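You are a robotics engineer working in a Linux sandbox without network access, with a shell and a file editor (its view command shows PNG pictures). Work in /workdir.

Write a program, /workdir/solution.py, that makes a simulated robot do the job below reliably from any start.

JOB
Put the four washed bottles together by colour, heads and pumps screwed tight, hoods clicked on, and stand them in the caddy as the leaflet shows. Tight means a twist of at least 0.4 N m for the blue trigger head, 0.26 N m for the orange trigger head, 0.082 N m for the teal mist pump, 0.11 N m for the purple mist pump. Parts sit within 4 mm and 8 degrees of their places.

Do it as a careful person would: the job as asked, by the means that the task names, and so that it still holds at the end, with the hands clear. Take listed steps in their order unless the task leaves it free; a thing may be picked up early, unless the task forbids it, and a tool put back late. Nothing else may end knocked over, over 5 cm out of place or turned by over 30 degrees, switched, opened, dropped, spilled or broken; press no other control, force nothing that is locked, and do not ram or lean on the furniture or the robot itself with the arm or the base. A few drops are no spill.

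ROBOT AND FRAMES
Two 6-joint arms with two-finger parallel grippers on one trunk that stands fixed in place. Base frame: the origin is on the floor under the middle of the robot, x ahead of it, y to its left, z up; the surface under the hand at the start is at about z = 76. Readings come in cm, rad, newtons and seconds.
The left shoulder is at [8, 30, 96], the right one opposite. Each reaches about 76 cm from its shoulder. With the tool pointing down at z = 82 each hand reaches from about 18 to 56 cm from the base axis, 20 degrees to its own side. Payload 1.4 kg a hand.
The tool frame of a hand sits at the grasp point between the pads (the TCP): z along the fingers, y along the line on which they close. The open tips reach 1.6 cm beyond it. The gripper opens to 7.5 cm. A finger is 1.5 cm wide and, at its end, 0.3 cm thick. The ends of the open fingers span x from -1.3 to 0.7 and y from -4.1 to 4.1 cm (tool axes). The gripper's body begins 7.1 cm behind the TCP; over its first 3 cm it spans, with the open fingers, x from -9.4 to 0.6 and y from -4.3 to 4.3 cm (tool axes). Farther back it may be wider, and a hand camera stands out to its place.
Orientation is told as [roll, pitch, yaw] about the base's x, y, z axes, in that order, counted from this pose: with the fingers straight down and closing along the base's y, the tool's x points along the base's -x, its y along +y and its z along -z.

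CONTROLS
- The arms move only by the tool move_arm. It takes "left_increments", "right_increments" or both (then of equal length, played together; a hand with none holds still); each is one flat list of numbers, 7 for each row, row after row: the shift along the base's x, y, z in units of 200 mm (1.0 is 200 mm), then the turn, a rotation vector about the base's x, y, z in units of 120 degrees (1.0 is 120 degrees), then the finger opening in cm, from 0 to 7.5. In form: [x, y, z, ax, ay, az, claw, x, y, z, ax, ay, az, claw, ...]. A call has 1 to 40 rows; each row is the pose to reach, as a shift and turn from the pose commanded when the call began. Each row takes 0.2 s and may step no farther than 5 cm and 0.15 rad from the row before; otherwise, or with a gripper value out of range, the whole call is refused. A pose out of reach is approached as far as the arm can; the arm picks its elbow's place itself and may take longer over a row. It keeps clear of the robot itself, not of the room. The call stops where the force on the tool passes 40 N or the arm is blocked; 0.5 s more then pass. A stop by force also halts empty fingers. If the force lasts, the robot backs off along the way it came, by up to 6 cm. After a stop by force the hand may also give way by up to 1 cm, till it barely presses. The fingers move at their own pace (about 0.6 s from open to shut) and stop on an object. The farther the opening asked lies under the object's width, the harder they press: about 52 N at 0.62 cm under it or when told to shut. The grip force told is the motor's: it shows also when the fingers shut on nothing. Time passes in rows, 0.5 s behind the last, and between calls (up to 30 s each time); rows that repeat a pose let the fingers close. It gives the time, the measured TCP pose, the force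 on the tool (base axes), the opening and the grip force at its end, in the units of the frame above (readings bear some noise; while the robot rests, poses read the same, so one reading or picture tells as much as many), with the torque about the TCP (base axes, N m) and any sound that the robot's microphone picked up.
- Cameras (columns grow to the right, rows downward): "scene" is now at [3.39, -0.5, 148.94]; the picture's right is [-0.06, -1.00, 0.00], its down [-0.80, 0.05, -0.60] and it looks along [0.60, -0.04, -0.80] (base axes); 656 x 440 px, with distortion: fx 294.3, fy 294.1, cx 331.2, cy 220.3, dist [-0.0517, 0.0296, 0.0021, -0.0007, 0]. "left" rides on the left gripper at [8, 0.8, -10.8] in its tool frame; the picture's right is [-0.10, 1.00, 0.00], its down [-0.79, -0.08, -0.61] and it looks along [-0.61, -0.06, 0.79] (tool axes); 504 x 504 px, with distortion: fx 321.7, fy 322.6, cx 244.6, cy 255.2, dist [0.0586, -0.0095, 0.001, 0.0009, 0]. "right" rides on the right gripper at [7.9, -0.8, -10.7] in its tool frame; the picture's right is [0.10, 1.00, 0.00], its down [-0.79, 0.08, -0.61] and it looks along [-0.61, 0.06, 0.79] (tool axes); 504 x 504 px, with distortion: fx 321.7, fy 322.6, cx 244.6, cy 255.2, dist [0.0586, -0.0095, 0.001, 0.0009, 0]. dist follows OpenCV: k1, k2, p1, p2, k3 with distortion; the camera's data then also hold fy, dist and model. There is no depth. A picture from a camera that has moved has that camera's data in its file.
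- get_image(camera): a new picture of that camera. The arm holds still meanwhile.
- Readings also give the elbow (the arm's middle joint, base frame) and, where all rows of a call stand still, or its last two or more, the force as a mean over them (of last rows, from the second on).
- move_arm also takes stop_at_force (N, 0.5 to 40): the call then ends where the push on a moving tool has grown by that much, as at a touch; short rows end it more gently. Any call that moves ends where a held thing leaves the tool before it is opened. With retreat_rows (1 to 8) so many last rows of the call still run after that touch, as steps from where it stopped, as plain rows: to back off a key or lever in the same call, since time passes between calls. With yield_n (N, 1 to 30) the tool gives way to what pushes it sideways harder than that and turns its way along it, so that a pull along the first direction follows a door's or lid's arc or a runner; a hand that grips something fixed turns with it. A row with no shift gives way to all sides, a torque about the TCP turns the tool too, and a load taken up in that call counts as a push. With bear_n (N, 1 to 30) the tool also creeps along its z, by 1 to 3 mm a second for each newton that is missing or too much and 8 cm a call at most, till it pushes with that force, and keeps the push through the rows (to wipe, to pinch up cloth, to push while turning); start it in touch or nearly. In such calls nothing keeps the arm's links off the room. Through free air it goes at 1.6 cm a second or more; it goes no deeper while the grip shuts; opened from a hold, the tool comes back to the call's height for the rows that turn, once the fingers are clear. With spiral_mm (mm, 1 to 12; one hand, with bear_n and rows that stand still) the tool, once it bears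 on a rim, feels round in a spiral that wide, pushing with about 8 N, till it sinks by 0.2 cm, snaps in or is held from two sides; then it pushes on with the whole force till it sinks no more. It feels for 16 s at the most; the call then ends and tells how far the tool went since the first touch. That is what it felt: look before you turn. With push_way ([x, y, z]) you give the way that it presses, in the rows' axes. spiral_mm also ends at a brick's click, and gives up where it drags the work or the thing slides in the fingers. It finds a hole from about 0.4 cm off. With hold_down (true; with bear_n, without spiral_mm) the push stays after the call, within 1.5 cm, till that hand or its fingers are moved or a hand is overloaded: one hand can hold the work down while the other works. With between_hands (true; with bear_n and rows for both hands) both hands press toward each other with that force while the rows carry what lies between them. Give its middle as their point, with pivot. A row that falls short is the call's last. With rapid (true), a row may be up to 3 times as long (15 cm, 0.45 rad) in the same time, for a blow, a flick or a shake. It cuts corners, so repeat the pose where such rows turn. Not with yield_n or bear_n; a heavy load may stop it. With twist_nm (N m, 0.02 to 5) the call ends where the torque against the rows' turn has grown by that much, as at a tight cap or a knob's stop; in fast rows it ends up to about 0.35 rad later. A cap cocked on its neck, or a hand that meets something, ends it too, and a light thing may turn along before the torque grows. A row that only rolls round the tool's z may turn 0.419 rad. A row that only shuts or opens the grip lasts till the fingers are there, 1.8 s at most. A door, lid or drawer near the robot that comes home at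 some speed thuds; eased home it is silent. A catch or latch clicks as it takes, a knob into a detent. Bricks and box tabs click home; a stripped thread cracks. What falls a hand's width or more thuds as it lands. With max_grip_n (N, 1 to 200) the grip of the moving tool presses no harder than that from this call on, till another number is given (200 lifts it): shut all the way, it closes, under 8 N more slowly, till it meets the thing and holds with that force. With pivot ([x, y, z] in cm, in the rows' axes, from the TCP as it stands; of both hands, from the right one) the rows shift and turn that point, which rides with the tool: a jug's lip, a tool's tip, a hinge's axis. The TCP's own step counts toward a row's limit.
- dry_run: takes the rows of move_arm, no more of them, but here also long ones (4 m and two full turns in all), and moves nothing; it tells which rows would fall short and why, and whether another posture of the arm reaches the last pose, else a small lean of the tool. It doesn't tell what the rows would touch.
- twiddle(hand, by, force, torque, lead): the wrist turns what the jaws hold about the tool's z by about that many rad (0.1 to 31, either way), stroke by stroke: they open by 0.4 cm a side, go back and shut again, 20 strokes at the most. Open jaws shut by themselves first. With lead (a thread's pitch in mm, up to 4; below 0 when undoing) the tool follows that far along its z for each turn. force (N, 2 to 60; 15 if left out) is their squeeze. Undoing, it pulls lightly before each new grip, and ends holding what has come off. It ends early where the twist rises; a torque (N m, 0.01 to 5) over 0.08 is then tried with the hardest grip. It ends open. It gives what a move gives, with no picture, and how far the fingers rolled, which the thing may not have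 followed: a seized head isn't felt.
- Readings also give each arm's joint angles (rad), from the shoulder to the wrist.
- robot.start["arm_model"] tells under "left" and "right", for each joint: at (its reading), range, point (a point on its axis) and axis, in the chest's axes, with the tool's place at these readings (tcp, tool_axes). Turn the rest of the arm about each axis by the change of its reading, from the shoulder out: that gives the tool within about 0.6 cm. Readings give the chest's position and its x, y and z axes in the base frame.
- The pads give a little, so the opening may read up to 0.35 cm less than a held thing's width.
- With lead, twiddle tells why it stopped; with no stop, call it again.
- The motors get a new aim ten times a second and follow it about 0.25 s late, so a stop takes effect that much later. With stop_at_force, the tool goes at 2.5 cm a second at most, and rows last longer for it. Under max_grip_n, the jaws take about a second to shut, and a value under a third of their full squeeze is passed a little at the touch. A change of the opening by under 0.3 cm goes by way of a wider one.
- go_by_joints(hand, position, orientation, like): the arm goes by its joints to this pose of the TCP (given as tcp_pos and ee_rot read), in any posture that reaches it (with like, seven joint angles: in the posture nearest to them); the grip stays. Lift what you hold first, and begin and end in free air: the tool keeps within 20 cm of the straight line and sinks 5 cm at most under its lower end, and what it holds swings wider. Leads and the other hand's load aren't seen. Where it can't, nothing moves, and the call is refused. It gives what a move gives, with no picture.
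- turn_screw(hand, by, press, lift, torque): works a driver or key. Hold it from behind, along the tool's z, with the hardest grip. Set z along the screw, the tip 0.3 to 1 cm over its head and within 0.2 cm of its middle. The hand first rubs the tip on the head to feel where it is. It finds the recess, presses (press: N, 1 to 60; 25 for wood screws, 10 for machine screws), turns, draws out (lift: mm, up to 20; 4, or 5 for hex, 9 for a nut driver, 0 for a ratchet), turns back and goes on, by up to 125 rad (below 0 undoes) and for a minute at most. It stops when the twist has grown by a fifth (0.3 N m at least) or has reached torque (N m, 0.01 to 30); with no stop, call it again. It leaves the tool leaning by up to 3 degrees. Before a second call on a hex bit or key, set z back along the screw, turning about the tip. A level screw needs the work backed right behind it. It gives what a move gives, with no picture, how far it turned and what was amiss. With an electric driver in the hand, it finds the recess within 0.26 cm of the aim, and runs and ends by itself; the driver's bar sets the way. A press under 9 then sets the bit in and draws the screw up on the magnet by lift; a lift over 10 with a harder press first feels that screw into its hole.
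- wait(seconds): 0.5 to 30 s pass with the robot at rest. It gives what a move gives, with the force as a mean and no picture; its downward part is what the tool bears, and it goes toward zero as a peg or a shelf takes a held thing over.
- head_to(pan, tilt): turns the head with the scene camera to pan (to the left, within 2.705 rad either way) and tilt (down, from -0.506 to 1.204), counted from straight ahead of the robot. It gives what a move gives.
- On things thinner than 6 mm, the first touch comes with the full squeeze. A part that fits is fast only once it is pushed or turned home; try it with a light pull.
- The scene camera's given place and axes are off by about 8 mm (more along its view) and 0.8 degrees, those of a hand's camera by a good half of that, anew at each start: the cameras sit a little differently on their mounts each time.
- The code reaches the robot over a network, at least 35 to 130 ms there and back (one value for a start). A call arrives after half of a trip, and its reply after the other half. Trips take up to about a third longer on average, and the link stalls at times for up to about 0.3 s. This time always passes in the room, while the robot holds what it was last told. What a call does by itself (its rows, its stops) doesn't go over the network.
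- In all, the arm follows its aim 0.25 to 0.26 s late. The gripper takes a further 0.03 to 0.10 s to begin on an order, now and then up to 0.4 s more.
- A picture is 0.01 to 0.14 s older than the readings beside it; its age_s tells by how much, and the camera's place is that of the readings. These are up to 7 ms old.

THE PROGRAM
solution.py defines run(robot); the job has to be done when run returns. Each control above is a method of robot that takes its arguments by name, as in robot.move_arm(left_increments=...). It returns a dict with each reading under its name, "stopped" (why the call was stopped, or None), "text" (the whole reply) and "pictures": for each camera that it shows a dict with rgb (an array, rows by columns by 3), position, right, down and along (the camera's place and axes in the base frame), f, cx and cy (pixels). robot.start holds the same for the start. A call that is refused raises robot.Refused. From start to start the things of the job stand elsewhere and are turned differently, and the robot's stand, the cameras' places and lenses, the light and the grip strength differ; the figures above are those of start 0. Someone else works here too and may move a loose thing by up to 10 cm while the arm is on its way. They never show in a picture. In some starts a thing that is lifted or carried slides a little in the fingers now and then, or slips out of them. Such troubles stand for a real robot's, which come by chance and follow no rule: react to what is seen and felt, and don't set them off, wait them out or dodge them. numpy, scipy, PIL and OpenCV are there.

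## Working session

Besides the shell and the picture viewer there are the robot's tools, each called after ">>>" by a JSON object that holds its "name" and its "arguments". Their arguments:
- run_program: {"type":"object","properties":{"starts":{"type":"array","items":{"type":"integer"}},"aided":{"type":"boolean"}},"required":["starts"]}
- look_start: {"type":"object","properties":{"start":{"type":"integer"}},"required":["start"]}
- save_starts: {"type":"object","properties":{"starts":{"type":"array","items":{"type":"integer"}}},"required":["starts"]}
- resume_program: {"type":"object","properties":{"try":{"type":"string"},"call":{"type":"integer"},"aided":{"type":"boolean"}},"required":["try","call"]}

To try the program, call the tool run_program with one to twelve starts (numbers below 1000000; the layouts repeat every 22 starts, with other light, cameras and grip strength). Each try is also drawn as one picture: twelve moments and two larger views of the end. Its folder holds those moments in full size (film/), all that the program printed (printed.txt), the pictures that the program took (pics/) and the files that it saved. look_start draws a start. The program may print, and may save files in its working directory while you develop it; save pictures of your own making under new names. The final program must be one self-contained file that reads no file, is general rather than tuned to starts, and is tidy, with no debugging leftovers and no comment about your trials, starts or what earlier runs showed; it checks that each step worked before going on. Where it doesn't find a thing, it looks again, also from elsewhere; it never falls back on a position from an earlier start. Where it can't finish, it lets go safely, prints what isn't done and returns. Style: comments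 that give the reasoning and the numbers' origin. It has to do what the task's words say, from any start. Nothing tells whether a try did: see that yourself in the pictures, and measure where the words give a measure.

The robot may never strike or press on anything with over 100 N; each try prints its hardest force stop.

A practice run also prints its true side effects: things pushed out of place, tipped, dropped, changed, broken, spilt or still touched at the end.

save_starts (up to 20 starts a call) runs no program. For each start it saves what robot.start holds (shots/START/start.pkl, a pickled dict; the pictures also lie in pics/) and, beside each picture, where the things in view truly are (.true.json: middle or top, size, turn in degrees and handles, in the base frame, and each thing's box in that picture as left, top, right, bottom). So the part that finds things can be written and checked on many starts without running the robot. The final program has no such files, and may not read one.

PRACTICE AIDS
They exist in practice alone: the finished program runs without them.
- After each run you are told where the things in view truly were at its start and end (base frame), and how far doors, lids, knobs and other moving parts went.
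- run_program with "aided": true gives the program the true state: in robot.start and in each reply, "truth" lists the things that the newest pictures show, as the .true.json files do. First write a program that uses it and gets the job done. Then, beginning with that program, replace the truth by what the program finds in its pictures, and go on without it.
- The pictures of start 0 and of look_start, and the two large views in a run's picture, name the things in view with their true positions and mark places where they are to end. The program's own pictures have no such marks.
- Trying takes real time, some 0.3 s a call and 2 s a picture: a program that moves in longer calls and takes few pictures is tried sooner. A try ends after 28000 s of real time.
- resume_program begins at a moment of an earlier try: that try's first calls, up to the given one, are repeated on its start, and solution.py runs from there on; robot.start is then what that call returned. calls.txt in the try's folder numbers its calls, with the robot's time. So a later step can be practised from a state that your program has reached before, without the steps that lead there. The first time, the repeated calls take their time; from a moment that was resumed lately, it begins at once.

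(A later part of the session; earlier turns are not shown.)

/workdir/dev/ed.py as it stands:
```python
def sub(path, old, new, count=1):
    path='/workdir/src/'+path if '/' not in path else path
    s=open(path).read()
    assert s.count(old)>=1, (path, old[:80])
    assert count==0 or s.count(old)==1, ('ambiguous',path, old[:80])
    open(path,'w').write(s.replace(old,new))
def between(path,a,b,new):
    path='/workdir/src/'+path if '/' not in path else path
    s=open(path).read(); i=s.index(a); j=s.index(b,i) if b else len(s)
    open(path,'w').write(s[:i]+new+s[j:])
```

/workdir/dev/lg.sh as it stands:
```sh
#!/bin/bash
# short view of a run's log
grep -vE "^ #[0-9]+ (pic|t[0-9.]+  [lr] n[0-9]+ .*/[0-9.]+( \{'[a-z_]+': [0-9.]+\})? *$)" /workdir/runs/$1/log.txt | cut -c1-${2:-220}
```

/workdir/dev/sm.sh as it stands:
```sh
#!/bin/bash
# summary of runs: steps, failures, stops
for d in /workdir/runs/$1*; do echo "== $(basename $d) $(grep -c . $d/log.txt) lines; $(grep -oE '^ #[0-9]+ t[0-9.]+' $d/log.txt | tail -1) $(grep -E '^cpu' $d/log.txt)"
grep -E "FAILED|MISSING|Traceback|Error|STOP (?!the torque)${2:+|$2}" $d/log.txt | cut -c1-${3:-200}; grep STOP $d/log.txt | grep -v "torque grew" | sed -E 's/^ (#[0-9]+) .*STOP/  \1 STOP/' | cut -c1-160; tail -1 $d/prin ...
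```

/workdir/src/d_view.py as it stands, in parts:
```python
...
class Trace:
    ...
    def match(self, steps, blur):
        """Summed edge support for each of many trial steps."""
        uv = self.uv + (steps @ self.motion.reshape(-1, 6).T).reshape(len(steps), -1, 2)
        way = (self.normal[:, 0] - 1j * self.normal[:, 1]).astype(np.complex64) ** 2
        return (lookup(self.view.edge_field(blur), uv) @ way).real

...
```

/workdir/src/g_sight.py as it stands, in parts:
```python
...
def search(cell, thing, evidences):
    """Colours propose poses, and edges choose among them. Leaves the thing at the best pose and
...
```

>>> {"name": "run_program", "arguments": {"starts": [13,15,20], "aided": true}}

```text
start 13: the program ran to its end; ended at 878 s after 506 calls; force stops 0; side effects: none; picture: runs/023_start13/film.png
truly, at the start (base frame, cm): blue sprayer body middle [39.3, 36.8, 82.4], turned -122.0 degrees; teal mister body middle [33.3, -5.5, 81.0], turned 4.0 degrees; purple mister body middle [60.8, 13.1, 81.0], turned 101.0 degrees; orange sprayer body middle [39.7, 16.9, 82.4], turned 38.0 degrees; blue trigger head middle [55.4, -20.0, 84.7], turned 0.0 degrees; orange trigger head middle [56.4, -54.0, 79.2], turned -162.0 degrees; teal mist pump middle [45.5, -20.0, 82.6], turned -90.0 degrees; purple mist pump middle [45.5, -27.0, 82.6], turned -90.0 degrees; teal spray hood middle [30.4, -14.8, 77.2], turned -62.0 degrees; purple spray hood middle [38.3, -29.4, 77.8], turned -64.0 degrees; left bench drawer middle [49.8, 23.0, 63.3], slid to 0.0 (shut 0.0, open 31.0); right bench drawer middle [49.8, -39.0, 63.3], slid to 0.0 (shut 0.0, open 31.0); brown work mat middle [47.5, 0.0, 81.3], turned -90.0 degrees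; bottle caddy middle [49.5, 0.0, 78.4], turned -90.0 degrees; bottle leaflet middle [73.5, -15.0, 89.3], turned -90.0 degrees; sponge middle [70.0, 53.0, 77.6]
truly, at the end (base frame, cm): blue sprayer body middle [39.3, 36.8, 82.4], turned -122.0 degrees; teal mister body middle [49.5, 2.8, 81.8], turned 13.0 degrees; purple mister body middle [49.4, -2.9, 81.8], turned 133.0 degrees; orange sprayer body middle [49.5, -10.4, 83.2], turned 34.0 degrees; blue trigger head middle [55.4, -20.0, 84.7], turned 0.0 degrees; orange trigger head middle [49.5, -9.7, 85.8], turned -90.0 degrees; teal mist pump middle [49.5, 2.8, 83.3], turned -155.0 degrees; purple mist pump middle [49.4, -2.9, 83.3], turned -153.0 degrees; teal spray hood middle [49.5, 2.8, 87.7], turned -116.0 degrees; purple spray hood middle [49.4, -2.9, 87.7], turned 19.0 degrees; blue gym shorts middle [50.7, 72.9, 79.5], its own corners (two of the hem, then the upper outer ends) [[51.9, 77.2, 76.1], [40.2, 76.5, 76.1], [39.0, 65.6, 76.5], [53.6, 63.1, 76.2]], the middle of its top edge [43.3, 70.3, 76.2], 18% lying open
truly, parts that move: left bench drawer slides from 0 (shut) to 310 (open) mm: 0 at the start, 0 to 0 on the way, 0 at the end; right bench drawer slides from 0 (shut) to 310 (open) mm: 0 at the start, 0 to 0 on the way, 0 at the end; kitchen scale tare button slides from 0 (shut) to 2 (open) mm: -0 at the start, -0 to -0 on the way, -0 at the end
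no room for both hands at the bottle; trying again
no room for both hands at the bottle; trying again
no room for both hands at the bottle; trying again
the blue head cannot be taken; trying again
the blue head cannot be taken; trying again
the blue head cannot be taken; trying again
the right hand met something: stopped in row 4 (right hand): the force on the tool changed by as much as was asked; the commanded pose now lies on the row's line, as far along as the tool got; trying again
the right hand met something: stopped in row 4 (right hand): the force on the tool changed by as much as was asked; the commanded pose now lies on the row's line, as far along as the tool got; trying again
the blue head cannot be taken; trying again
the blue head cannot be taken; trying again
the blue head cannot be taken; trying again
the blue head cannot be taken; trying again
the blue head cannot be taken; trying again
the blue head cannot be taken; trying again
the blue head cannot be taken; trying again
the blue head cannot be taken; trying again
the blue head cannot be taken; trying again
Not done: screw the blue head on

start 15: the program ran to its end; ended at 1273 s after 793 calls; force stops 0; side effects: none; picture: runs/023_start15/film.png
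truly, at the start (base frame, cm): blue sprayer body middle [53.8, -1.5, 82.4], turned -52.0 degrees; teal mister body middle [28.7, -25.6, 81.0], turned -163.0 degrees; purple mister body middle [36.8, 7.4, 81.0], turned -121.0 degrees; orange sprayer body middle [29.9, 0.1, 82.4], turned -38.0 degrees; blue trigger head middle [50.4, -35.0, 84.7], turned 0.0 degrees; orange trigger head middle [47.1, -51.6, 79.0], turned -122.0 degrees; teal mist pump middle [40.4, -35.3, 82.6], turned -28.0 degrees; purple mist pump middle [40.5, -42.0, 82.6], turned -90.0 degrees; teal spray hood middle [32.4, -37.8, 77.8], turned -114.0 degrees; purple spray hood middle [35.1, -46.4, 77.8], turned 35.0 degrees; sponge middle [65.0, 38.0, 77.6]; blue gym shorts middle [45.7, 57.9, 79.5], its own corners (two of the hem, then the upper outer ends) [[46.9, 62.2, 76.1], [35.2, 61.5, 76.1], [34.0, 50.6, 76.5], [48.6, 48.1, 76.2]], the middle of its top edge [38.3, 55.3, 76.2], 18% lying open; left bench drawer middle [44.8, 8.0, 63.3], slid to 0.0 (shut 0.0, open 31.0); right bench drawer middle [44.8, -54.0, 63.3], slid to 0.0 (shut 0.0, open 31.0)
truly, at the end (base frame, cm): blue sprayer body middle [44.5, -4.9, 83.2], turned 84.0 degrees; teal mister body middle [30.9, -24.8, 81.0], turned 178.0 degrees; purple mister body middle [31.6, -16.0, 81.0], turned 100.0 degrees; orange sprayer body middle [44.4, -25.3, 83.2], turned 26.0 degrees; blue trigger head middle [44.5, -4.3, 85.8], turned -89.0 degrees; orange trigger head middle [44.4, -24.7, 85.8], turned -90.0 degrees; teal mist pump middle [30.9, -24.8, 82.8], turned 154.0 degrees; purple mist pump middle [31.6, -16.0, 82.8], turned 81.0 degrees; teal spray hood middle [32.4, -37.8, 77.8], turned -114.0 degrees; purple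 spray hood middle [35.1, -46.4, 77.8], turned 35.0 degrees; blue gym shorts middle [45.7, 57.9, 79.5], its own corners (two of the hem, then the upper outer ends) [[46.9, 62.2, 76.1], [35.2, 61.5, 76.1], [34.0, 50.6, 76.5], [48.6, 48.1, 76.2]], the middle of its top edge [38.3, 55.3, 76.2], 18% lying open
truly, parts that move: left bench drawer slides from 0 (shut) to 310 (open) mm: 0 at the start, 0 to 0 on the way, 0 at the end; right bench drawer slides from 0 (shut) to 310 (open) mm: 0 at the start, 0 to 0 on the way, 0 at the end
no room for both hands at the bottle; trying again
no room for both hands at the bottle; trying again
no room for both hands at the bottle; trying again
no room for both hands at the bottle; trying again
no room for both hands at the bottle; trying again
no room for both hands at the bottle; trying again
the blue body is not where it was; trying again
the blue head is not where it was; trying again
no room for both hands at the bottle; trying again
no clear way for the right arm; trying again
no clear way for the right arm; trying again
no clear way for the right arm; trying again
no clear way for the right arm; trying again
no clear way for the right arm; trying again
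no clear way for the right arm; trying again
no clear way for the right arm; trying again
no clear way for the right arm; trying again
no clear way for the right arm; trying again
no clear way for the right arm; trying again
no clear way for the right arm; trying again
no clear way for the right arm; trying again
no clear way for the right arm; trying again
no clear way for the right arm; trying again
no clear way for the right arm; trying again
no clear way for the right arm; trying again
no clear way for the right arm; trying again
no clear way for the right arm; trying again
no clear way for the right arm; trying again
no clear way for the right arm; trying again
no clear way for the right arm; trying again
no clear way for the right arm; trying again
no room for both hands at the bottle; trying again
no room for both hands at the bottle; trying again
no room for both hands at the bottle; trying again
no room for both hands at the bottle; trying again
no room for both hands at the bottle; trying again
no room for both hands at the bottle; trying again
Not done: tighten the teal pump, tighten the purple pump

start 20: the program ran to its end; ended at 3965 s after 1766 calls; force stops 0; side effects: sb purple hood on the floor; picture: runs/023_start20/film.png
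truly, at the start (base frame, cm): blue sprayer body middle [42.6, 5.6, 82.4], turned -128.0 degrees; teal mister body middle [40.3, 22.2, 81.0], turned 114.0 degrees; purple mister body middle [41.8, 15.7, 81.0], turned -169.0 degrees; orange sprayer body middle [59.5, 23.1, 82.4], turned 173.0 degrees; blue trigger head middle [60.4, -20.0, 84.7], turned 0.0 degrees; orange trigger head middle [39.3, -41.0, 83.1], turned 177.0 degrees; teal mist pump middle [50.5, -20.0, 82.6], turned -90.0 degrees; purple mist pump middle [50.5, -27.0, 82.6], turned -90.0 degrees; teal spray hood middle [38.9, -13.3, 77.8], turned 130.0 degrees; purple spray hood middle [44.5, -30.2, 77.8], turned 73.0 degrees; left bench drawer middle [54.8, 23.0, 63.3], slid to 0.0 (shut 0.0, open 31.0); right bench drawer middle [54.8, -39.0, 63.3], slid to 0.0 (shut 0.0, open 31.0); brown work mat middle [52.5, 0.0, 81.3], turned -90.0 degrees; bottle caddy middle [54.5, 0.0, 78.4], turned -90.0 degrees; bottle leaflet middle [78.5, -15.0, 89.3], turned -90.0 degrees
truly, at the end (base frame, cm): orange sprayer body middle [62.2, -6.9, 79.1], turned -24.0 degrees; blue trigger head middle [40.5, -7.1, 79.0], turned 11.0 degrees; orange trigger head middle [62.6, -4.3, 78.7], turned -23.0 degrees; teal spray hood middle [50.1, 28.8, 77.8], turned 118.0 degrees; blue gym shorts middle [55.7, 72.9, 79.5], its own corners (two of the hem, then the upper outer ends) [[56.9, 77.2, 76.1], [45.2, 76.5, 76.1], [44.0, 65.6, 76.5], [58.6, 63.1, 76.2]], the middle of its top edge [48.3, 70.3, 76.2], 18% lying open
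truly, parts that move: left bench drawer slides from 0 (shut) to 310 (open) mm: 0 at the start, 0 to 0 on the way, 0 at the end; right bench drawer slides from 0 (shut) to 310 (open) mm: 0 at the start, 0 to 0 on the way, 0 at the end; kitchen scale tare button slides from 0 (shut) to 2 (open) mm: -0 at the start, -0 to -0 on the way, -0 at the end; soap pump slides from 0 (shut) to 13 (open) mm: -0 at the start, -0 to -0 on the way, -0 at the end
the teal body is not where it was; trying again
the teal body is not where it was; trying again
the teal body is not where it was; trying again
the teal pump is not where it was; trying again
no clear way for the right arm; trying again
no clear way for the right arm; trying again
no clear way for the right arm; trying again
no clear way for the right arm; trying again
no clear way for the right arm; trying again
the orange head cannot be taken; trying again
the orange head cannot be taken; trying again
the orange head cannot be taken; trying again
the teal body is not where it was; trying again
the teal pump is not where it was; trying again
no room for both hands at the bottle; trying again
the purple body is not where it was; trying again
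the purple pump is not where it was; trying again
the purple pump is not where it was; trying again
the blue body is not where it was; trying again
the blue body cannot be taken; trying again
the blue body is not where it was; trying again
the blue head is not where it was; trying again
the orange bottle does not stand right in the caddy; trying again
the orange bottle is not where it was; trying again
no room for both hands at the bottle; trying again
the teal hood does not click on; trying again
the teal bottle cannot be taken; trying again
the purple bottle is not where it was; trying again
the purple bottle cannot be taken; trying again
the purple bottle cannot be taken; trying again
the blue head cannot be taken; trying again
the blue head cannot be taken; trying again
the blue head cannot be taken; trying again
the orange bottle is not where it was; trying again
the orange bottle is nowhere to be seen; trying again
the orange bottle is nowhere to be seen; trying again
the teal bottle is nowhere to be seen; trying again
the teal bottle is nowhere to be seen; trying again
the teal bottle is nowhere to be seen; trying again
the purple bottle is not where it was; trying again
the purple bottle is nowhere to be seen; trying again
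the purple bottle is not where it was; trying again
the blue body is nowhere to be seen; trying again
the blue body is nowhere to be seen; trying again
the blue body is nowhere to be seen; trying again
the orange bottle does not stand right in the caddy; trying again
the orange bottle is not where it was; trying again
the orange bottle cannot be taken; trying again
Not done: find the teal bottle, find the purple bottle, find the blue body, stand the orange bottle in the caddy
```

```bash
cd /workdir; dev/lg.sh 023_start20 190 | head -90
```

```text
   blue body search 5 [0.92]
   orange body search 5 [0.87 0.53 0.51]
   teal body search 5 [0.94]
   purple body search 5 [0.9]
   blue head search 5 [0.94 0.69]
   orange head search 5 [0.8  0.55 0.44]
   teal pump search 5 [0.96]
   purple pump search 5 [0.94]
   teal hood search 5 [0.99]
   purple hood search 5 [0.99]
   STEP screw the teal pump on
   cpu 11
CHECKPOINT s1 call 18
   PICK teal pump right collar m9.8 op+2.2 z1.3 | tilt78 az27 p[ -4.5 -20.3  85.7] lw0.28 -> tilt78 az10 p[-14.8  22.1  86.2] lw0.40
  fit1 teal pump n85 sup0.88 d[0.02 0.14 0.05] r[ 0.   0.2 -0. ] -> [ -3.93 -19.87  84.46] ax[0.01 0.   1.  ] TRUE err[0.05 0.12 0.06] tilt0
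  fit2 teal pump n142 sup0.96 d[-0.2  -0.07 -0.02] r[ 0.2 -0.5 -0. ] -> [ -4.12 -19.94  84.44] ax[0. 0. 1.] TRUE err[-0.12  0.06  0.04] tilt0
  fit3 teal pump n225 sup0.93 d[-0.05 -0.    0.08] r[ 1.4 -2.6 -0. ] -> [ -4.16 -19.79  92.07] ax[-0.04 -0.03  1.  ] TRUE err[0.12 0.16 0.07] tilt0
  fit4 teal pump n222 sup0.95 d[-0.04 -0.02 -0.02] r[-0.1  0.   0. ] -> [-14.31  22.15  93.72] ax[0.01 0.01 1.  ] TRUE err[0.27 0.23 0.32] tilt4
  fit5 teal body n0 sup0.00 d[0. 0. 0.] r[0. 0. 0.] -> [-14.2   22.16  76.6 ] ax[-0.  0.  1.] TRUE err[-0.   -0.04  0.02] tilt0
  fit6 teal body n0 sup0.00 d[0. 0. 0.] r[0. 0. 0.] -> [-14.2   22.16  76.6 ] ax[-0.  0.  1.] TRUE err[-0.   -0.04  0.02] tilt0
   FAILED the teal body is not where it was
   teal body search 2 [0.99 0.  ]
   STEP screw the teal pump on
   cpu 15
CHECKPOINT s2 call 40
  fit7 teal pump n225 sup0.91 d[0.02 0.02 0.  ] r[ 0.1 -0.  -0. ] -> [-13.96  22.11  93.64] ax[ 0.01 -0.01  1.  ] TRUE err[0.22 0.42 0.44] tilt3
  fit8 teal body n0 sup0.00 d[-0. -0.  0.] r[0. 0. 0.] -> [-14.2   22.15  76.6 ] ax[-0. -0.  1.] TRUE err[ 0.   -0.05  0.02] tilt0
  fit9 teal body n0 sup0.00 d[-0. -0.  0.] r[0. 0. 0.] -> [-14.2   22.15  76.6 ] ax[-0. -0.  1.] TRUE err[ 0.   -0.05  0.02] tilt0
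   FAILED the teal body is not where it was
  fit10 teal pump n225 sup0.91 d[-0.    0.02  0.02] r[0.3 0.3 0.2] -> [-10.22  -8.5   83.39] ax[ 0.43 -0.8   0.43] TRUE err[ 0.01 -0.07 -0.08] tilt67
 #55 t114.2  r n4 p[44.61, -9.23, 80.33] F[-4.6, -2.5, 1.0] T[0.02, -0.01, -0.06] o2.3/54.0 {'bear_n': 3, 'push_way': [0, 0, -1]}  
  fit11 teal pump n185 sup0.73 d[-0.49  0.55 -0.35] r[ 1.8 -0.3 -2.4] -> [-10.78  -7.99  78.9 ] ax[ 0.39 -0.83  0.4 ] TRUE err[-0.48  0.81  0.39] tilt90
  fit12 teal pump n186 sup0.73 d[-0.54  0.61 -0.27] r[ 1.6 -0.4 -2.4] -> [-10.82  -7.93  78.98] ax[ 0.39 -0.83  0.4 ] TRUE err[-0.52  0.87  0.46] tilt90
   teal body search 2 [1.]
   STEP screw the teal pump on
   cpu 17
CHECKPOINT s3 call 62
   PICK teal pump right collar m10.8 op+2.2 z0.7 | tilt9 az-36 p[-10.6  -8.4  79.7] lw0.51 -> tilt74 az48 p[-14.5  21.9  85.6] lw0.82
  fit13 teal pump n124 sup0.81 d[ 0.29 -0.37  0.04] r[-0.8  0.1  1. ] -> [-10.56  -8.31  79.01] ax[ 0.4  -0.82  0.41] TRUE err[-0.28  0.46  0.47] tilt90
  fit14 teal pump n188 sup0.76 d[-0.1   0.12 -0.33] r[ 2.1  1.  -0. ] -> [-10.67  -8.16  78.73] ax[ 0.41 -0.83  0.37] TRUE err[-0.4   0.63  0.26] tilt90
  fit15 teal pump n209 sup0.76 d[-0.06  0.   -0.23] r[ 2.2  0.9 -0.5] -> [-10.74  -8.22  81.22] ax[ 0.41 -0.85  0.33] TRUE err[-0.38  0.61  0.12] tilt90
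  fit16 teal pump n192 sup0.98 d[ 0.5  -0.71 -1.39] r[15.9  8.6  1.6] -> [-10.27  -8.89  80.48] ax[ 0.47 -0.88  0.07] TRUE err[-0.01 -0.   -0.14] tilt90
  fit17 teal pump n196 sup0.94 d[-0.01 -0.02  0.  ] r[-0.6  0.3  0. ] -> [ -9.91 -13.6   81.62] ax[ 0.41  0.89 -0.18] TRUE err[-0.04 -0.01 -0.06] tilt103
 #82 t162.4  r n4 p[44.39, -12.92, 79.41] F[2.9, 2.1, 5.9] T[0.09, -0.05, 0.03] o2.3/53.9 {'bear_n': 3, 'push_way': [0, 0, -1]}  
  fit18 teal pump n181 sup0.97 d[-0.27 -0.15  0.23] r[ 8.3 -3.9 -0.6] -> [-10.52 -13.47  77.95] ax[0.42 0.91 0.01] TRUE err[-0.08  0.    0.13] tilt90
   PICK teal pump right collar m10.2 op+2.2 z0.9 | tilt9 az-89 p[-10.2 -12.6  78.7] lw0.51 -> tilt81 az26 p[-14.9  21.8  85.7] lw0.71
  fit19 teal pump n137 sup0.97 d[-0.    0.01  0.15] r[ 1.3 -0.6  0.2] -> [-10.52 -13.46  78.07] ax[0.42 0.91 0.03] TRUE err[-0.07  0.01  0.21] tilt90
  fit20 teal pump n186 sup0.97 d[-0.02 -0.05  0.04] r[ 0.2 -0.1  0. ] -> [-10.53 -13.51  78.1 ] ax[0.42 0.91 0.04] TRUE err[-0.09 -0.05  0.23] tilt90
  fit21 teal pump n214 sup0.94 d[0.02 0.09 0.14] r[ 0.  -0.  -0.3] -> [-10.43 -13.51  81.07] ax[0.42 0.9  0.04] TRUE err[-0.09 -0.04  0.09] tilt90
  fit22 teal pump n212 sup0.94 d[0.11 0.03 0.06] r[ 0.1 -0.6 -0. ] -> [-14.23  22.37  93.77] ax[-0.01 -0.01  1.  ] TRUE err[0.19 0.19 0.27] tilt2
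  fit23 teal body n0 sup0.00 d[ 0. -0.  0.] r[0. 0. 0.] -> [-14.2  22.2  76.6] ax[-0.  0.  1.] TRUE err[-0.   -0.    0.02] tilt0
  fit24 teal body n0 sup0.00 d[ 0. -0.  0.] r[0. 0. 0.] -> [-14.2  22.2  76.6] ax[-0.  0.  1.] TRUE err[-0.   -0.    0.02] tilt0
   FAILED the teal body is not where it was
  fit25 teal pump n206 sup0.93 d[ 0.07  0.01 -0.02] r[0.1 0.3 0.2] -> [-10.21  -6.69  84.25] ax[ 0.5  -0.62  0.61] TRUE err[ 0.09  0.02 -0.04] tilt54
 #112 t203.5  r n4 p[44.26, -6.84, 81.59] F[-2.8, -2.1, 4.1] T[-0.01, 0.12, 0.07] o2.27/53.4 {'bear_n': 3, 'push_way': [0, 0, -1]}  
   teal pump MISSING
  fit26 teal pump n190 sup0.34 d[-0.02 -0.25 -0.09] r[ 0.5 -1.4 -1.9] -> [-10.03  -6.58  80.5 ] ax[ 0.45 -0.65  0.61] TRUE err[-1.54 -0.92  1.6 ] tilt90
  fit27 teal pump n206 sup0.36 d[-1.3  -0.82 -0.02] r[  6.9  -4.3 -10.1] -> [-11.1   -6.96  80.67] ax[ 0.32 -0.77  0.55] TRUE err[-2.38 -1.08  1.87] tilt90
   FAILED the teal pump is not where it was
   FAILED no clear way for the right arm
   FAILED no clear way for the right arm
   FAILED no clear way for the right arm
   FAILED no clear way for the right arm
   FAILED no clear way for the right arm
   teal body search 1 [-0.06 -0.06 -0.06]
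   teal pump search 1 [-0.06 -0.06 -0.06]
   teal body search 2 [0.94 0.93]
   teal pump search 2 [ 0.94  0.54 -0.06]
   STEP screw the orange head on
   cpu 33
CHECKPOINT s4 call 120
   PICK orange body left body m15.5 op+2.2 z5.0 | tilt58 az-71 p[ 4.9 23.4 81.7] lw0.43 -> tilt58 az-37 p[-14.1  32.3  81.6] lw0.45
  fit28 orange body n183 sup0.95 d[-0.07 -0.05  0.04] r[ 0.8  0.  -0. ] -> [ 5.   23.04 76.64] ax[ 0.   -0.01  1.  ] TRUE err[ 0.   -0.14  0.12] tilt0
  fit29 orange body n199 sup0.94 d[-0.   -0.08  0.02] r[0.  0.1 0. ] -> [ 4.99 22.88 76.62] ax[ 0. -0.  1.] TRUE err[ 0.   -0.22  0.1 ] tilt0
  fit30 orange body n157 sup0.92 d[ 0.02 -0.03  0.12] r[ 1.5  0.3 -0. ] -> [ 4.85 23.13 79.36] ax[ 0.01 -0.03  1.  ] TRUE err[-0.08 -0.14  2.83] tilt0
  fit31 orange body n155 sup0.86 d[ 0.02 -0.03 -0.01] r[-0.9 -0.6  0. ] -> [-13.8   31.82  80.25] ax[-0.    0.02  1.  ] TRUE err[-0.02  0.03  0.22] tilt2
 #144 t255.2  l n4 p[40.66, 32.43, 81.84] F[-1.4, 1.9, 3.6] T[-0.05, 0.11, -0.06] o4.97/53.9 {'bear_n': 3, 'push_way': [0, 0, -1]}  
  fit32 orange body n198 sup0.95 d[-0.02  0.31 -0.02] r[-0.4 -0.5 -0. ] -> [-13.62  32.2   76.58] ax[-0.01  0.01  1.  ] TRUE err[-0.08  0.14  0.05] tilt0
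  fit33 orange head n849 sup0.85 d[-0.15  0.11  0.15] r[-0.1  0.1 -0. ] -> [-15.79 -40.83  81.35] ax[ 0.03  0.02 -1.  ] TRUE err[-0.03  0.1   0.23] tilt178
   FAILED the orange head cannot be taken
   STEP screw the orange head on
   cpu 42
CHECKPOINT s5 call 152
   FAILED the orange head cannot be taken
   STEP screw the orange head on
   cpu 47
CHECKPOINT s6 call 152
   FAILED the orange head cannot be taken
   STEP screw the teal pump on
   cpu 51
```

View /workdir/runs/023_start20/film.png

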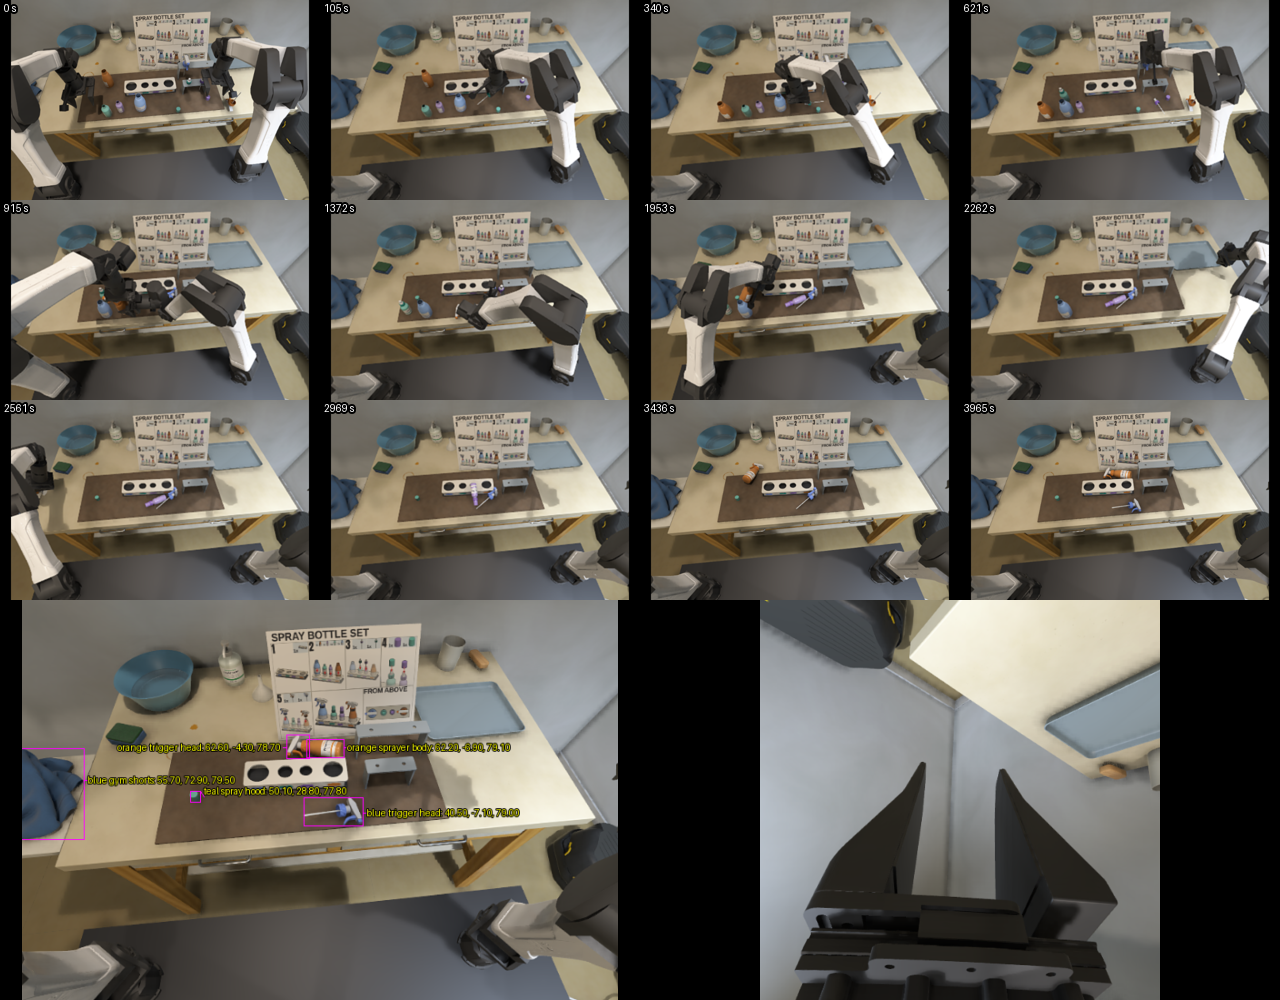

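```bash
cd /workdir; cat > dev/fs.py <<'E'
# condensed log: steps, picks, failures and doubtful fits
import sys,re,glob
import numpy as np
def errs(l):
    m=re.search(r'TRUE err\[([^\]]*)\]',l); return np.array(m.group(1).split(),float) if m else np.zeros(3)
run=sys.argv[1]; a=int(sys.argv[2]) if len(sys.argv)>2 else 0; b=int(sys.argv[3]) if len(sys.argv)>3 else 99999; n=0; last=''
for l in open(f'/workdir/runs/{run}/log.txt'):
    m=re.match(r' #(\d+)',l)
    if m: n=int(m.group(1))
    if not a<=n<=b: continue
    l=l.rstrip(); out=None
    if re.match(r'  fit\d',l):
        sup=float(re.search(r'sup([\d.]+)',l).group(1))
        if sup<.8 or np.linalg.norm(errs(l)[:2])>.45: out=re.sub(r' +',' ',re.sub(r' r\[.*?\]','',l))
    elif m:
        if 'STOP' in l and 'torque grew' not in l: out='STOP '+l.split('STOP')[1][:90]
        elif 'heard' in l: out=re.search(r"heard[^']*",l).group(0)
    elif not re.match(r'   (cpu|twist)|CHECK',l) and ' search ' not in l: out=re.sub(r' +',' ',l)
    if out and out!=last: print(n,out[:170]); last=out
E
python dev/fs.py 023_start20 152 1000
```

```text
152  FAILED the orange head cannot be taken
152  STEP screw the orange head on
152  FAILED the orange head cannot be taken
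152  STEP screw the orange head on
152  FAILED the orange head cannot be taken
152  STEP screw the teal pump on
156  PICK teal pump right collar m18.1 op+0.9 z0.0 | tilt8 az-45 p[-8.1 -5.8 78.5] lw0.52 -> tilt0 az-112 p[-11.2 -9.8 78.6] lw0.64
183  PICK teal pump right collar m10.5 op+2.2 z0.9 | tilt9 az-88 p[-11.3 -9.2 78.6] lw0.52 -> tilt80 az19 p[-14.6 21.9 85.7] lw0.56
201  fit44 teal body n0 sup0.00 d[-0. 0. 0.] -> [-14.08 22.19 76.6 ] ax[-0. 0. 1.] TRUE err[ 0.12 -0.01 0.02] tilt0
201  fit45 teal body n0 sup0.00 d[-0. 0. 0.] -> [-14.08 22.19 76.6 ] ax[-0. 0. 1.] TRUE err[ 0.12 -0.01 0.02] tilt0
201  FAILED the teal body is not where it was
213  teal pump MISSING
213  fit47 teal pump n184 sup0.41 d[ 0.15 0.64 -0.19] -> [-7.39 -9.68 80.47] ax[0.67 0.42 0.61] TRUE err[0.3 0.78 1.57] tilt90
213  fit48 teal pump n208 sup0.45 d[-1.61 1.23 -0.13] -> [-8.84 -9.35 80.44] ax[0.48 0.58 0.66] TRUE err[-0.8 0.8 1.45] tilt90
213  FAILED the teal pump is not where it was
220  STEP screw the teal pump on
224  PICK teal pump left collar m6.8 op+0.6 z0.9 | tilt25 az-112 p[-6.8 -9.6 78.8] lw0.12 -> tilt72 az51 p[-14.8 21.5 85.7] lw0.16
250  STEP screw the teal pump on
253  PICK teal pump left collar m6.0 op+1.4 z1.1 | tilt2 az66 p[-14.1 22.3 85.9] lw0.62
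270  hanging, standing [np.float64(0.9850746268656716), np.float64(0.6268656716417911)]
270  STEP tighten the teal pump
270  FAILED no room for both hands at the bottle
282  STEP screw the purple pump on
282  PICK purple pump right collar m9.9 op+0.9 z1.3 | tilt78 az-17 p[ -4.4 -26.9 85.7] lw0.29 -> tilt78 az22 p[-13.2 15.5 86.2] lw0.73
297  fit70 purple body n0 sup0.00 d[-0. 0. 0.] -> [-12.71 15.67 76.6 ] ax[-0. 0. 1.] TRUE err[-0.01 -0.03 0.02] tilt0
297  fit71 purple body n0 sup0.00 d[-0. 0. 0.] -> [-12.71 15.67 76.6 ] ax[-0. 0. 1.] TRUE err[-0.01 -0.03 0.02] tilt0
297  FAILED the purple body is not where it was
309  fit73 purple pump n191 sup0.36 d[-0.24 -0.8 -0.11] -> [ -9.66 -19.45 79.42] ax[0.18 0.89 0.41] TRUE err[-2.09 -0.56 0.89] tilt90
309  fit74 purple pump n184 sup0.58 d[-0.01 1.14 -0.15] -> [ -8.93 -17.59 79.55] ax[-0.13 0.94 0.31] TRUE err[-0.8 1.22 1.2 ] tilt90
309  FAILED the purple pump is not where it was
317  STEP screw the purple pump on
321  fit75 purple pump n340 sup0.24 d[ 0.2 0.15 -0.38] -> [ -7.29 -18.61 77.3 ] ax[0.1 0.98 0.18] TRUE err[ 7.24 4.23 -0.83] tilt90
321  FAILED the purple pump is not where it was
325  STEP screw the blue head on
325  PICK blue body left body m14.5 op+1.9 z5.0 | tilt42 az12 p[-12.3 5.5 81.7] lw0.81 -> tilt43 az63 p[-13.1 24.2 81.6] lw0.64
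352  PICK blue head right shroud m11.2 op+2.2 z4.2 | tilt55 az0 p[ 6.2 -20. 90.8] lw0.81 -> tilt56 az55 p[-13.6 21.8 91.7] lw0.55
367  fit85 blue body n0 sup0.00 d[-0. 0. 0.] -> [-13.3 22.14 76.6 ] ax[ 0. -0. 1.] TRUE err[ 0. -0.06 0.07] tilt0
367  fit86 blue body n0 sup0.00 d[-0. 0. 0.] -> [-13.3 22.14 76.6 ] ax[ 0. -0. 1.] TRUE err[ 0. -0.06 0.07] tilt0
367  FAILED the blue body is not where it was
382  STEP screw the blue head on
382  FAILED the blue body cannot be taken
382  STEP screw the blue head on
382  PICK blue body left body m14.7 op+1.9 z4.3 | tilt46 az-10 p[-13.9 22.3 81. ] lw0.45 -> tilt47 az1 p[-14.3 22.9 80.9] lw0.43
405  PICK blue head right shroud m11.2 op+2.2 z4.3 | tilt4 az86 p[-12.2 -19.3 80.8] lw0.30 -> tilt73 az38 p[-14.2 22.5 91.8] lw0.73
419  fit98 blue body n0 sup0.00 d[-0. 0. 0.] -> [-13.57 22.96 76.6 ] ax[0. 0. 1.] TRUE err[ 0.13 -0.04 0.07] tilt0
419  fit99 blue body n0 sup0.00 d[-0. 0. 0.] -> [-13.57 22.96 76.6 ] ax[0. 0. 1.] TRUE err[ 0.13 -0.04 0.07] tilt0
419  FAILED the blue body is not where it was
433  fit101 blue head n340 sup0.42 d[-0.23 -0.15 -0.18] -> [-8.61 -9.78 81.6 ] ax[ 0.42 -0.63 0.65] TRUE err[-0.8 -0.93 1.7 ] tilt76
433  fit102 blue head n343 sup0.45 d[-0.22 -0.2 -0.15] -> [-8.57 -9.84 81.59] ax[ 0.4 -0.63 0.67] TRUE err[-0.74 -0.99 1.67] tilt76
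433  FAILED the blue head is not where it was
441  STEP screw the orange head on
441  PICK orange head right collar m16.1 op+0.9 z0.1 | tilt44 az-78 p[-15.9 -40.2 81.3] lw0.42 -> tilt35 az79 p[-10.4 7.5 79.2] lw0.68
462  PICK orange head left collar m7.1 op+1.4 z0.4 | tilt23 az-98 p[-10.1 7.9 79.3] lw0.70 -> tilt80 az-64 p[-14.1 33. 87.8] lw0.06
486  fit116 orange body n47 sup0.77 d[0.15 0.09 0.02] -> [-13.26 32. 76.62] ax[-0. -0. 1.] TRUE err[ 0.33 -0.11 0.09] tilt0
489  STEP screw the orange head on
492  PICK orange head left shroud m6.0 op+2.2 z4.1 | tilt1 az-88 p[-13.2 32.2 91.8] lw0.37
509  hanging, standing [np.float64(1.0), np.float64(0.5686274509803921)]
509  STEP tighten the orange head
544  STEP stand the orange bottle in the caddy
556  PICK orange bottle left shroud m11.2 op+2.2 z13.7 | tilt68 az23 p[-10. 33.5 90.5] lw0.40 -> tilt68 az-90 p[ -0. -10.6 91.1] lw0.37
584  fit130 orange bottle n415 sup0.85 d[-0.27 0.65 0.08] -> [-0.11 -9.1 77.48] ax[0. 0. 1.] TRUE err[-0.19 1.43 -2.25] tilt1
584  FAILED the orange bottle does not stand right in the caddy
585  STEP stand the orange bottle in the caddy
585  PICK orange bottle left shroud m11.2 op+2.2 z14.3 | tilt72 az-87 p[-0.1 -8.7 91.8] lw0.44 -> tilt72 az-90 p[ 0. -9.8 91.7] lw0.41
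588  fit131 orange bottle n232 sup0.89 d[-0.03 0.01 0.07] -> [-0.05 -9.1 77.47] ax[-0.01 0.01 1. ] TRUE err[-0.19 1.44 -2.25] tilt1
590  fit132 orange bottle n364 sup0.87 d[-0.05 0.05 0.09] -> [-0.14 -8.93 77.49] ax[-0. -0.01 1. ] TRUE err[-0.26 1.51 -2.24] tilt1
598  fit134 orange bottle n410 sup0.79 d[-0. -0.11 0.04] -> [ 0.6 -10.99 82.82] ax[-0.03 0.05 1. ] TRUE err[-0.05 -0.12 0.09] tilt4
615  fit137 orange bottle n329 sup0.41 d[ 0.37 -0.33 -0.06] -> [ 0.83 -11.05 79.51] ax[-0. 0.01 1. ] TRUE err[ 0.31 0.11 -0.71] tilt3
615  fit138 orange bottle n332 sup0.41 d[ 0.22 -0.54 -0.02] -> [ 0.8 -11.25 79.55] ax[-0.02 0.01 1. ] TRUE err[ 0.19 -0.1 -0.68] tilt3
615  FAILED the orange bottle is not where it was
621  STEP tighten the teal pump
621  PICK teal bottle left body m16.5 op+2.2 z3.5 | tilt36 az-95 p[-5.7 23.6 80.2] lw0.59 -> tilt37 az-77 p[-8.5 32.7 80.1] lw0.77
644  PICK teal bottle left collar m6.4 op+2.2 z9.2 | tilt1 az-178 p[-10.2 32.2 85.9] lw0.53
655  FAILED no room for both hands at the bottle
668  STEP tighten the teal pump
668  PICK teal bottle left collar m6.4 op+2.2 z8.9 | tilt0 az-159 p[-11.5 32.8 85.6] lw0.45
701  STEP click the teal hood on
714  PICK teal hood left hood m9.6 op+1.4 z1.9 | tilt0 az68 p[-15.6 -13.4 78.6] lw0.06 -> tilt0 az142 p[-11.7 32.6 87.8] lw0.53
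739  FAILED the teal hood does not click on
740  STEP click the teal hood on
740  FAILED the teal bottle cannot be taken
742  fit161 teal hood n49 sup0.96 d[-0.03 -0.05 0.06] -> [-4.41 28.58 80.33] ax[-0.02 -0.01 1. ] TRUE err[ 7.17 -4.13 -7.5 ] tilt4
749  STEP screw the purple pump on
749  PICK purple body left body m17.0 op+2.2 z5.1 | tilt38 az45 p[-12.8 15.6 81.7] lw0.75 -> tilt38 az-20 p[-14.5 -13.2 81.7] lw0.60
785  PICK purple pump right collar m17.4 op+0.9 z0.0 | tilt19 az9 p[-13.1 -24. 78.7] lw0.95 -> tilt11 az94 p[-11.8 -20.4 78.6] lw0.33
810  PICK purple pump right collar m9.5 op+0.9 z1.1 | tilt26 az-66 p[-12. -19.8 78.5] lw0.57 -> tilt69 az-34 p[-14.9 -12.9 85.9] lw0.22
838  STEP screw the purple pump on
841  PICK purple pump right collar m6.1 op+1.4 z1.1 | tilt1 az-37 p[-14.4 -13.3 86. ] lw0.46
857  hanging, standing [np.float64(1.0), np.float64(0.5052631578947369)]
857  STEP tighten the purple pump
890  STEP click the purple hood on
902  PICK purple hood right hood m10.6 op+0.9 z1.8 | tilt1 az2 p[-10. -30.2 78.4] lw0.31 -> tilt0 az-147 p[-12.8 -17.1 87.6] lw0.47
922 heard: snap
925  STEP stand the purple bottle in the caddy
925  PICK purple bottle left body m11.5 op+2.2 z5.2 | tilt44 az-32 p[-13.2 -16.9 81.9] lw0.58 -> tilt44 az-67 p[-0.1 -2.5 82.6] lw0.55
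941  fit203 purple bottle n159 sup0.87 d[-0.02 -0. 0.11] -> [ 0.15 -2.75 82.11] ax[-0.02 -0. 1. ] TRUE err[12.98 14.33 2.84] tilt1
952  fit204 purple bottle n82 sup0.39 d[0.27 0.15 0.19] -> [ 1.14 -3.16 79.64] ax[-0.03 0.02 1. ] TRUE err[13.92 14. 0.36] tilt1
952  fit205 purple bottle n80 sup0.41 d[0.28 0.14 0.2 ] -> [ 1.17 -3.15 79.65] ax[-0.03 0.01 1. ] TRUE err[13.93 14.01 0.37] tilt1
952  FAILED the purple bottle is not where it was
958  STEP stand the purple bottle in the caddy
962  FAILED the purple bottle cannot be taken
962  STEP stand the purple bottle in the caddy
962  FAILED the purple bottle cannot be taken
962  STEP screw the blue head on
966  FAILED the blue head cannot be taken
966  STEP screw the blue head on
966  FAILED the blue head cannot be taken
966  STEP screw the blue head on
966  FAILED the blue head cannot be taken
966  STEP stand the orange bottle in the caddy
970  fit208 orange bottle n978 sup0.72 d[-0.09 -0.19 0.16] -> [-15.45 -7.56 80.3 ] ax[ 0.1 0.98 -0.16] TRUE err[ 0.13 -0.29 0.29] tilt98
970  PICK orange bottle left body m22.5 op+0.9 z4.4 | tilt51 az-90 p[-15. -3.3 79.3] lw0.72 -> tilt48 az44 p[-12.5 12.2 81. ] lw0.53
982  fit211 orange bottle n607 sup0.76 d[-0.01 0.02 -0.02] -> [-15.75 -7.32 82.99] ax[ 0.11 0.98 -0.14] TRUE err[-0.13 -0.04 0.15] tilt98
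982  fit212 orange bottle n610 sup0.75 d[-0.01 0.02 -0.02] -> [-15.75 -7.32 82.99] ax[ 0.11 0.98 -0.14] TRUE err[-0.13 -0.04 0.15] tilt98
984  fit213 orange bottle n604 sup0.59 d[ 0.02 0.03 -0.01] -> [-12.37 12.04 80.47] ax[-0. 0.02 1. ] TRUE err[-0. 0.04 0.45] tilt1
984  fit214 orange bottle n606 sup0.63 d[ 0.02 0.03 -0.01] -> [-12.38 12.04 80.47] ax[-0. 0.02 1. ] TRUE err[-0. 0.04 0.45] tilt1
994  fit215 orange bottle n498 sup0.71 d[0.04 0.07 0.18] -> [-12.6 12.12 76.78] ax[-0. -0.01 1. ] TRUE err[-0.02 0.08 0.25] tilt0
994  fit216 orange bottle n500 sup0.70 d[0.04 0.07 0.18] -> [-12.6 12.12 76.78] ax[-0. -0.01 1. ] TRUE err[-0.02 0.08 0.25] tilt0
994  PICK orange bottle left shroud m11.2 op+2.2 z14.0 | tilt70 az-44 p[-12.8 12.1 90.7] lw0.43 -> tilt70 az-90 p[ 0. -10. 91.4] lw0.41
```

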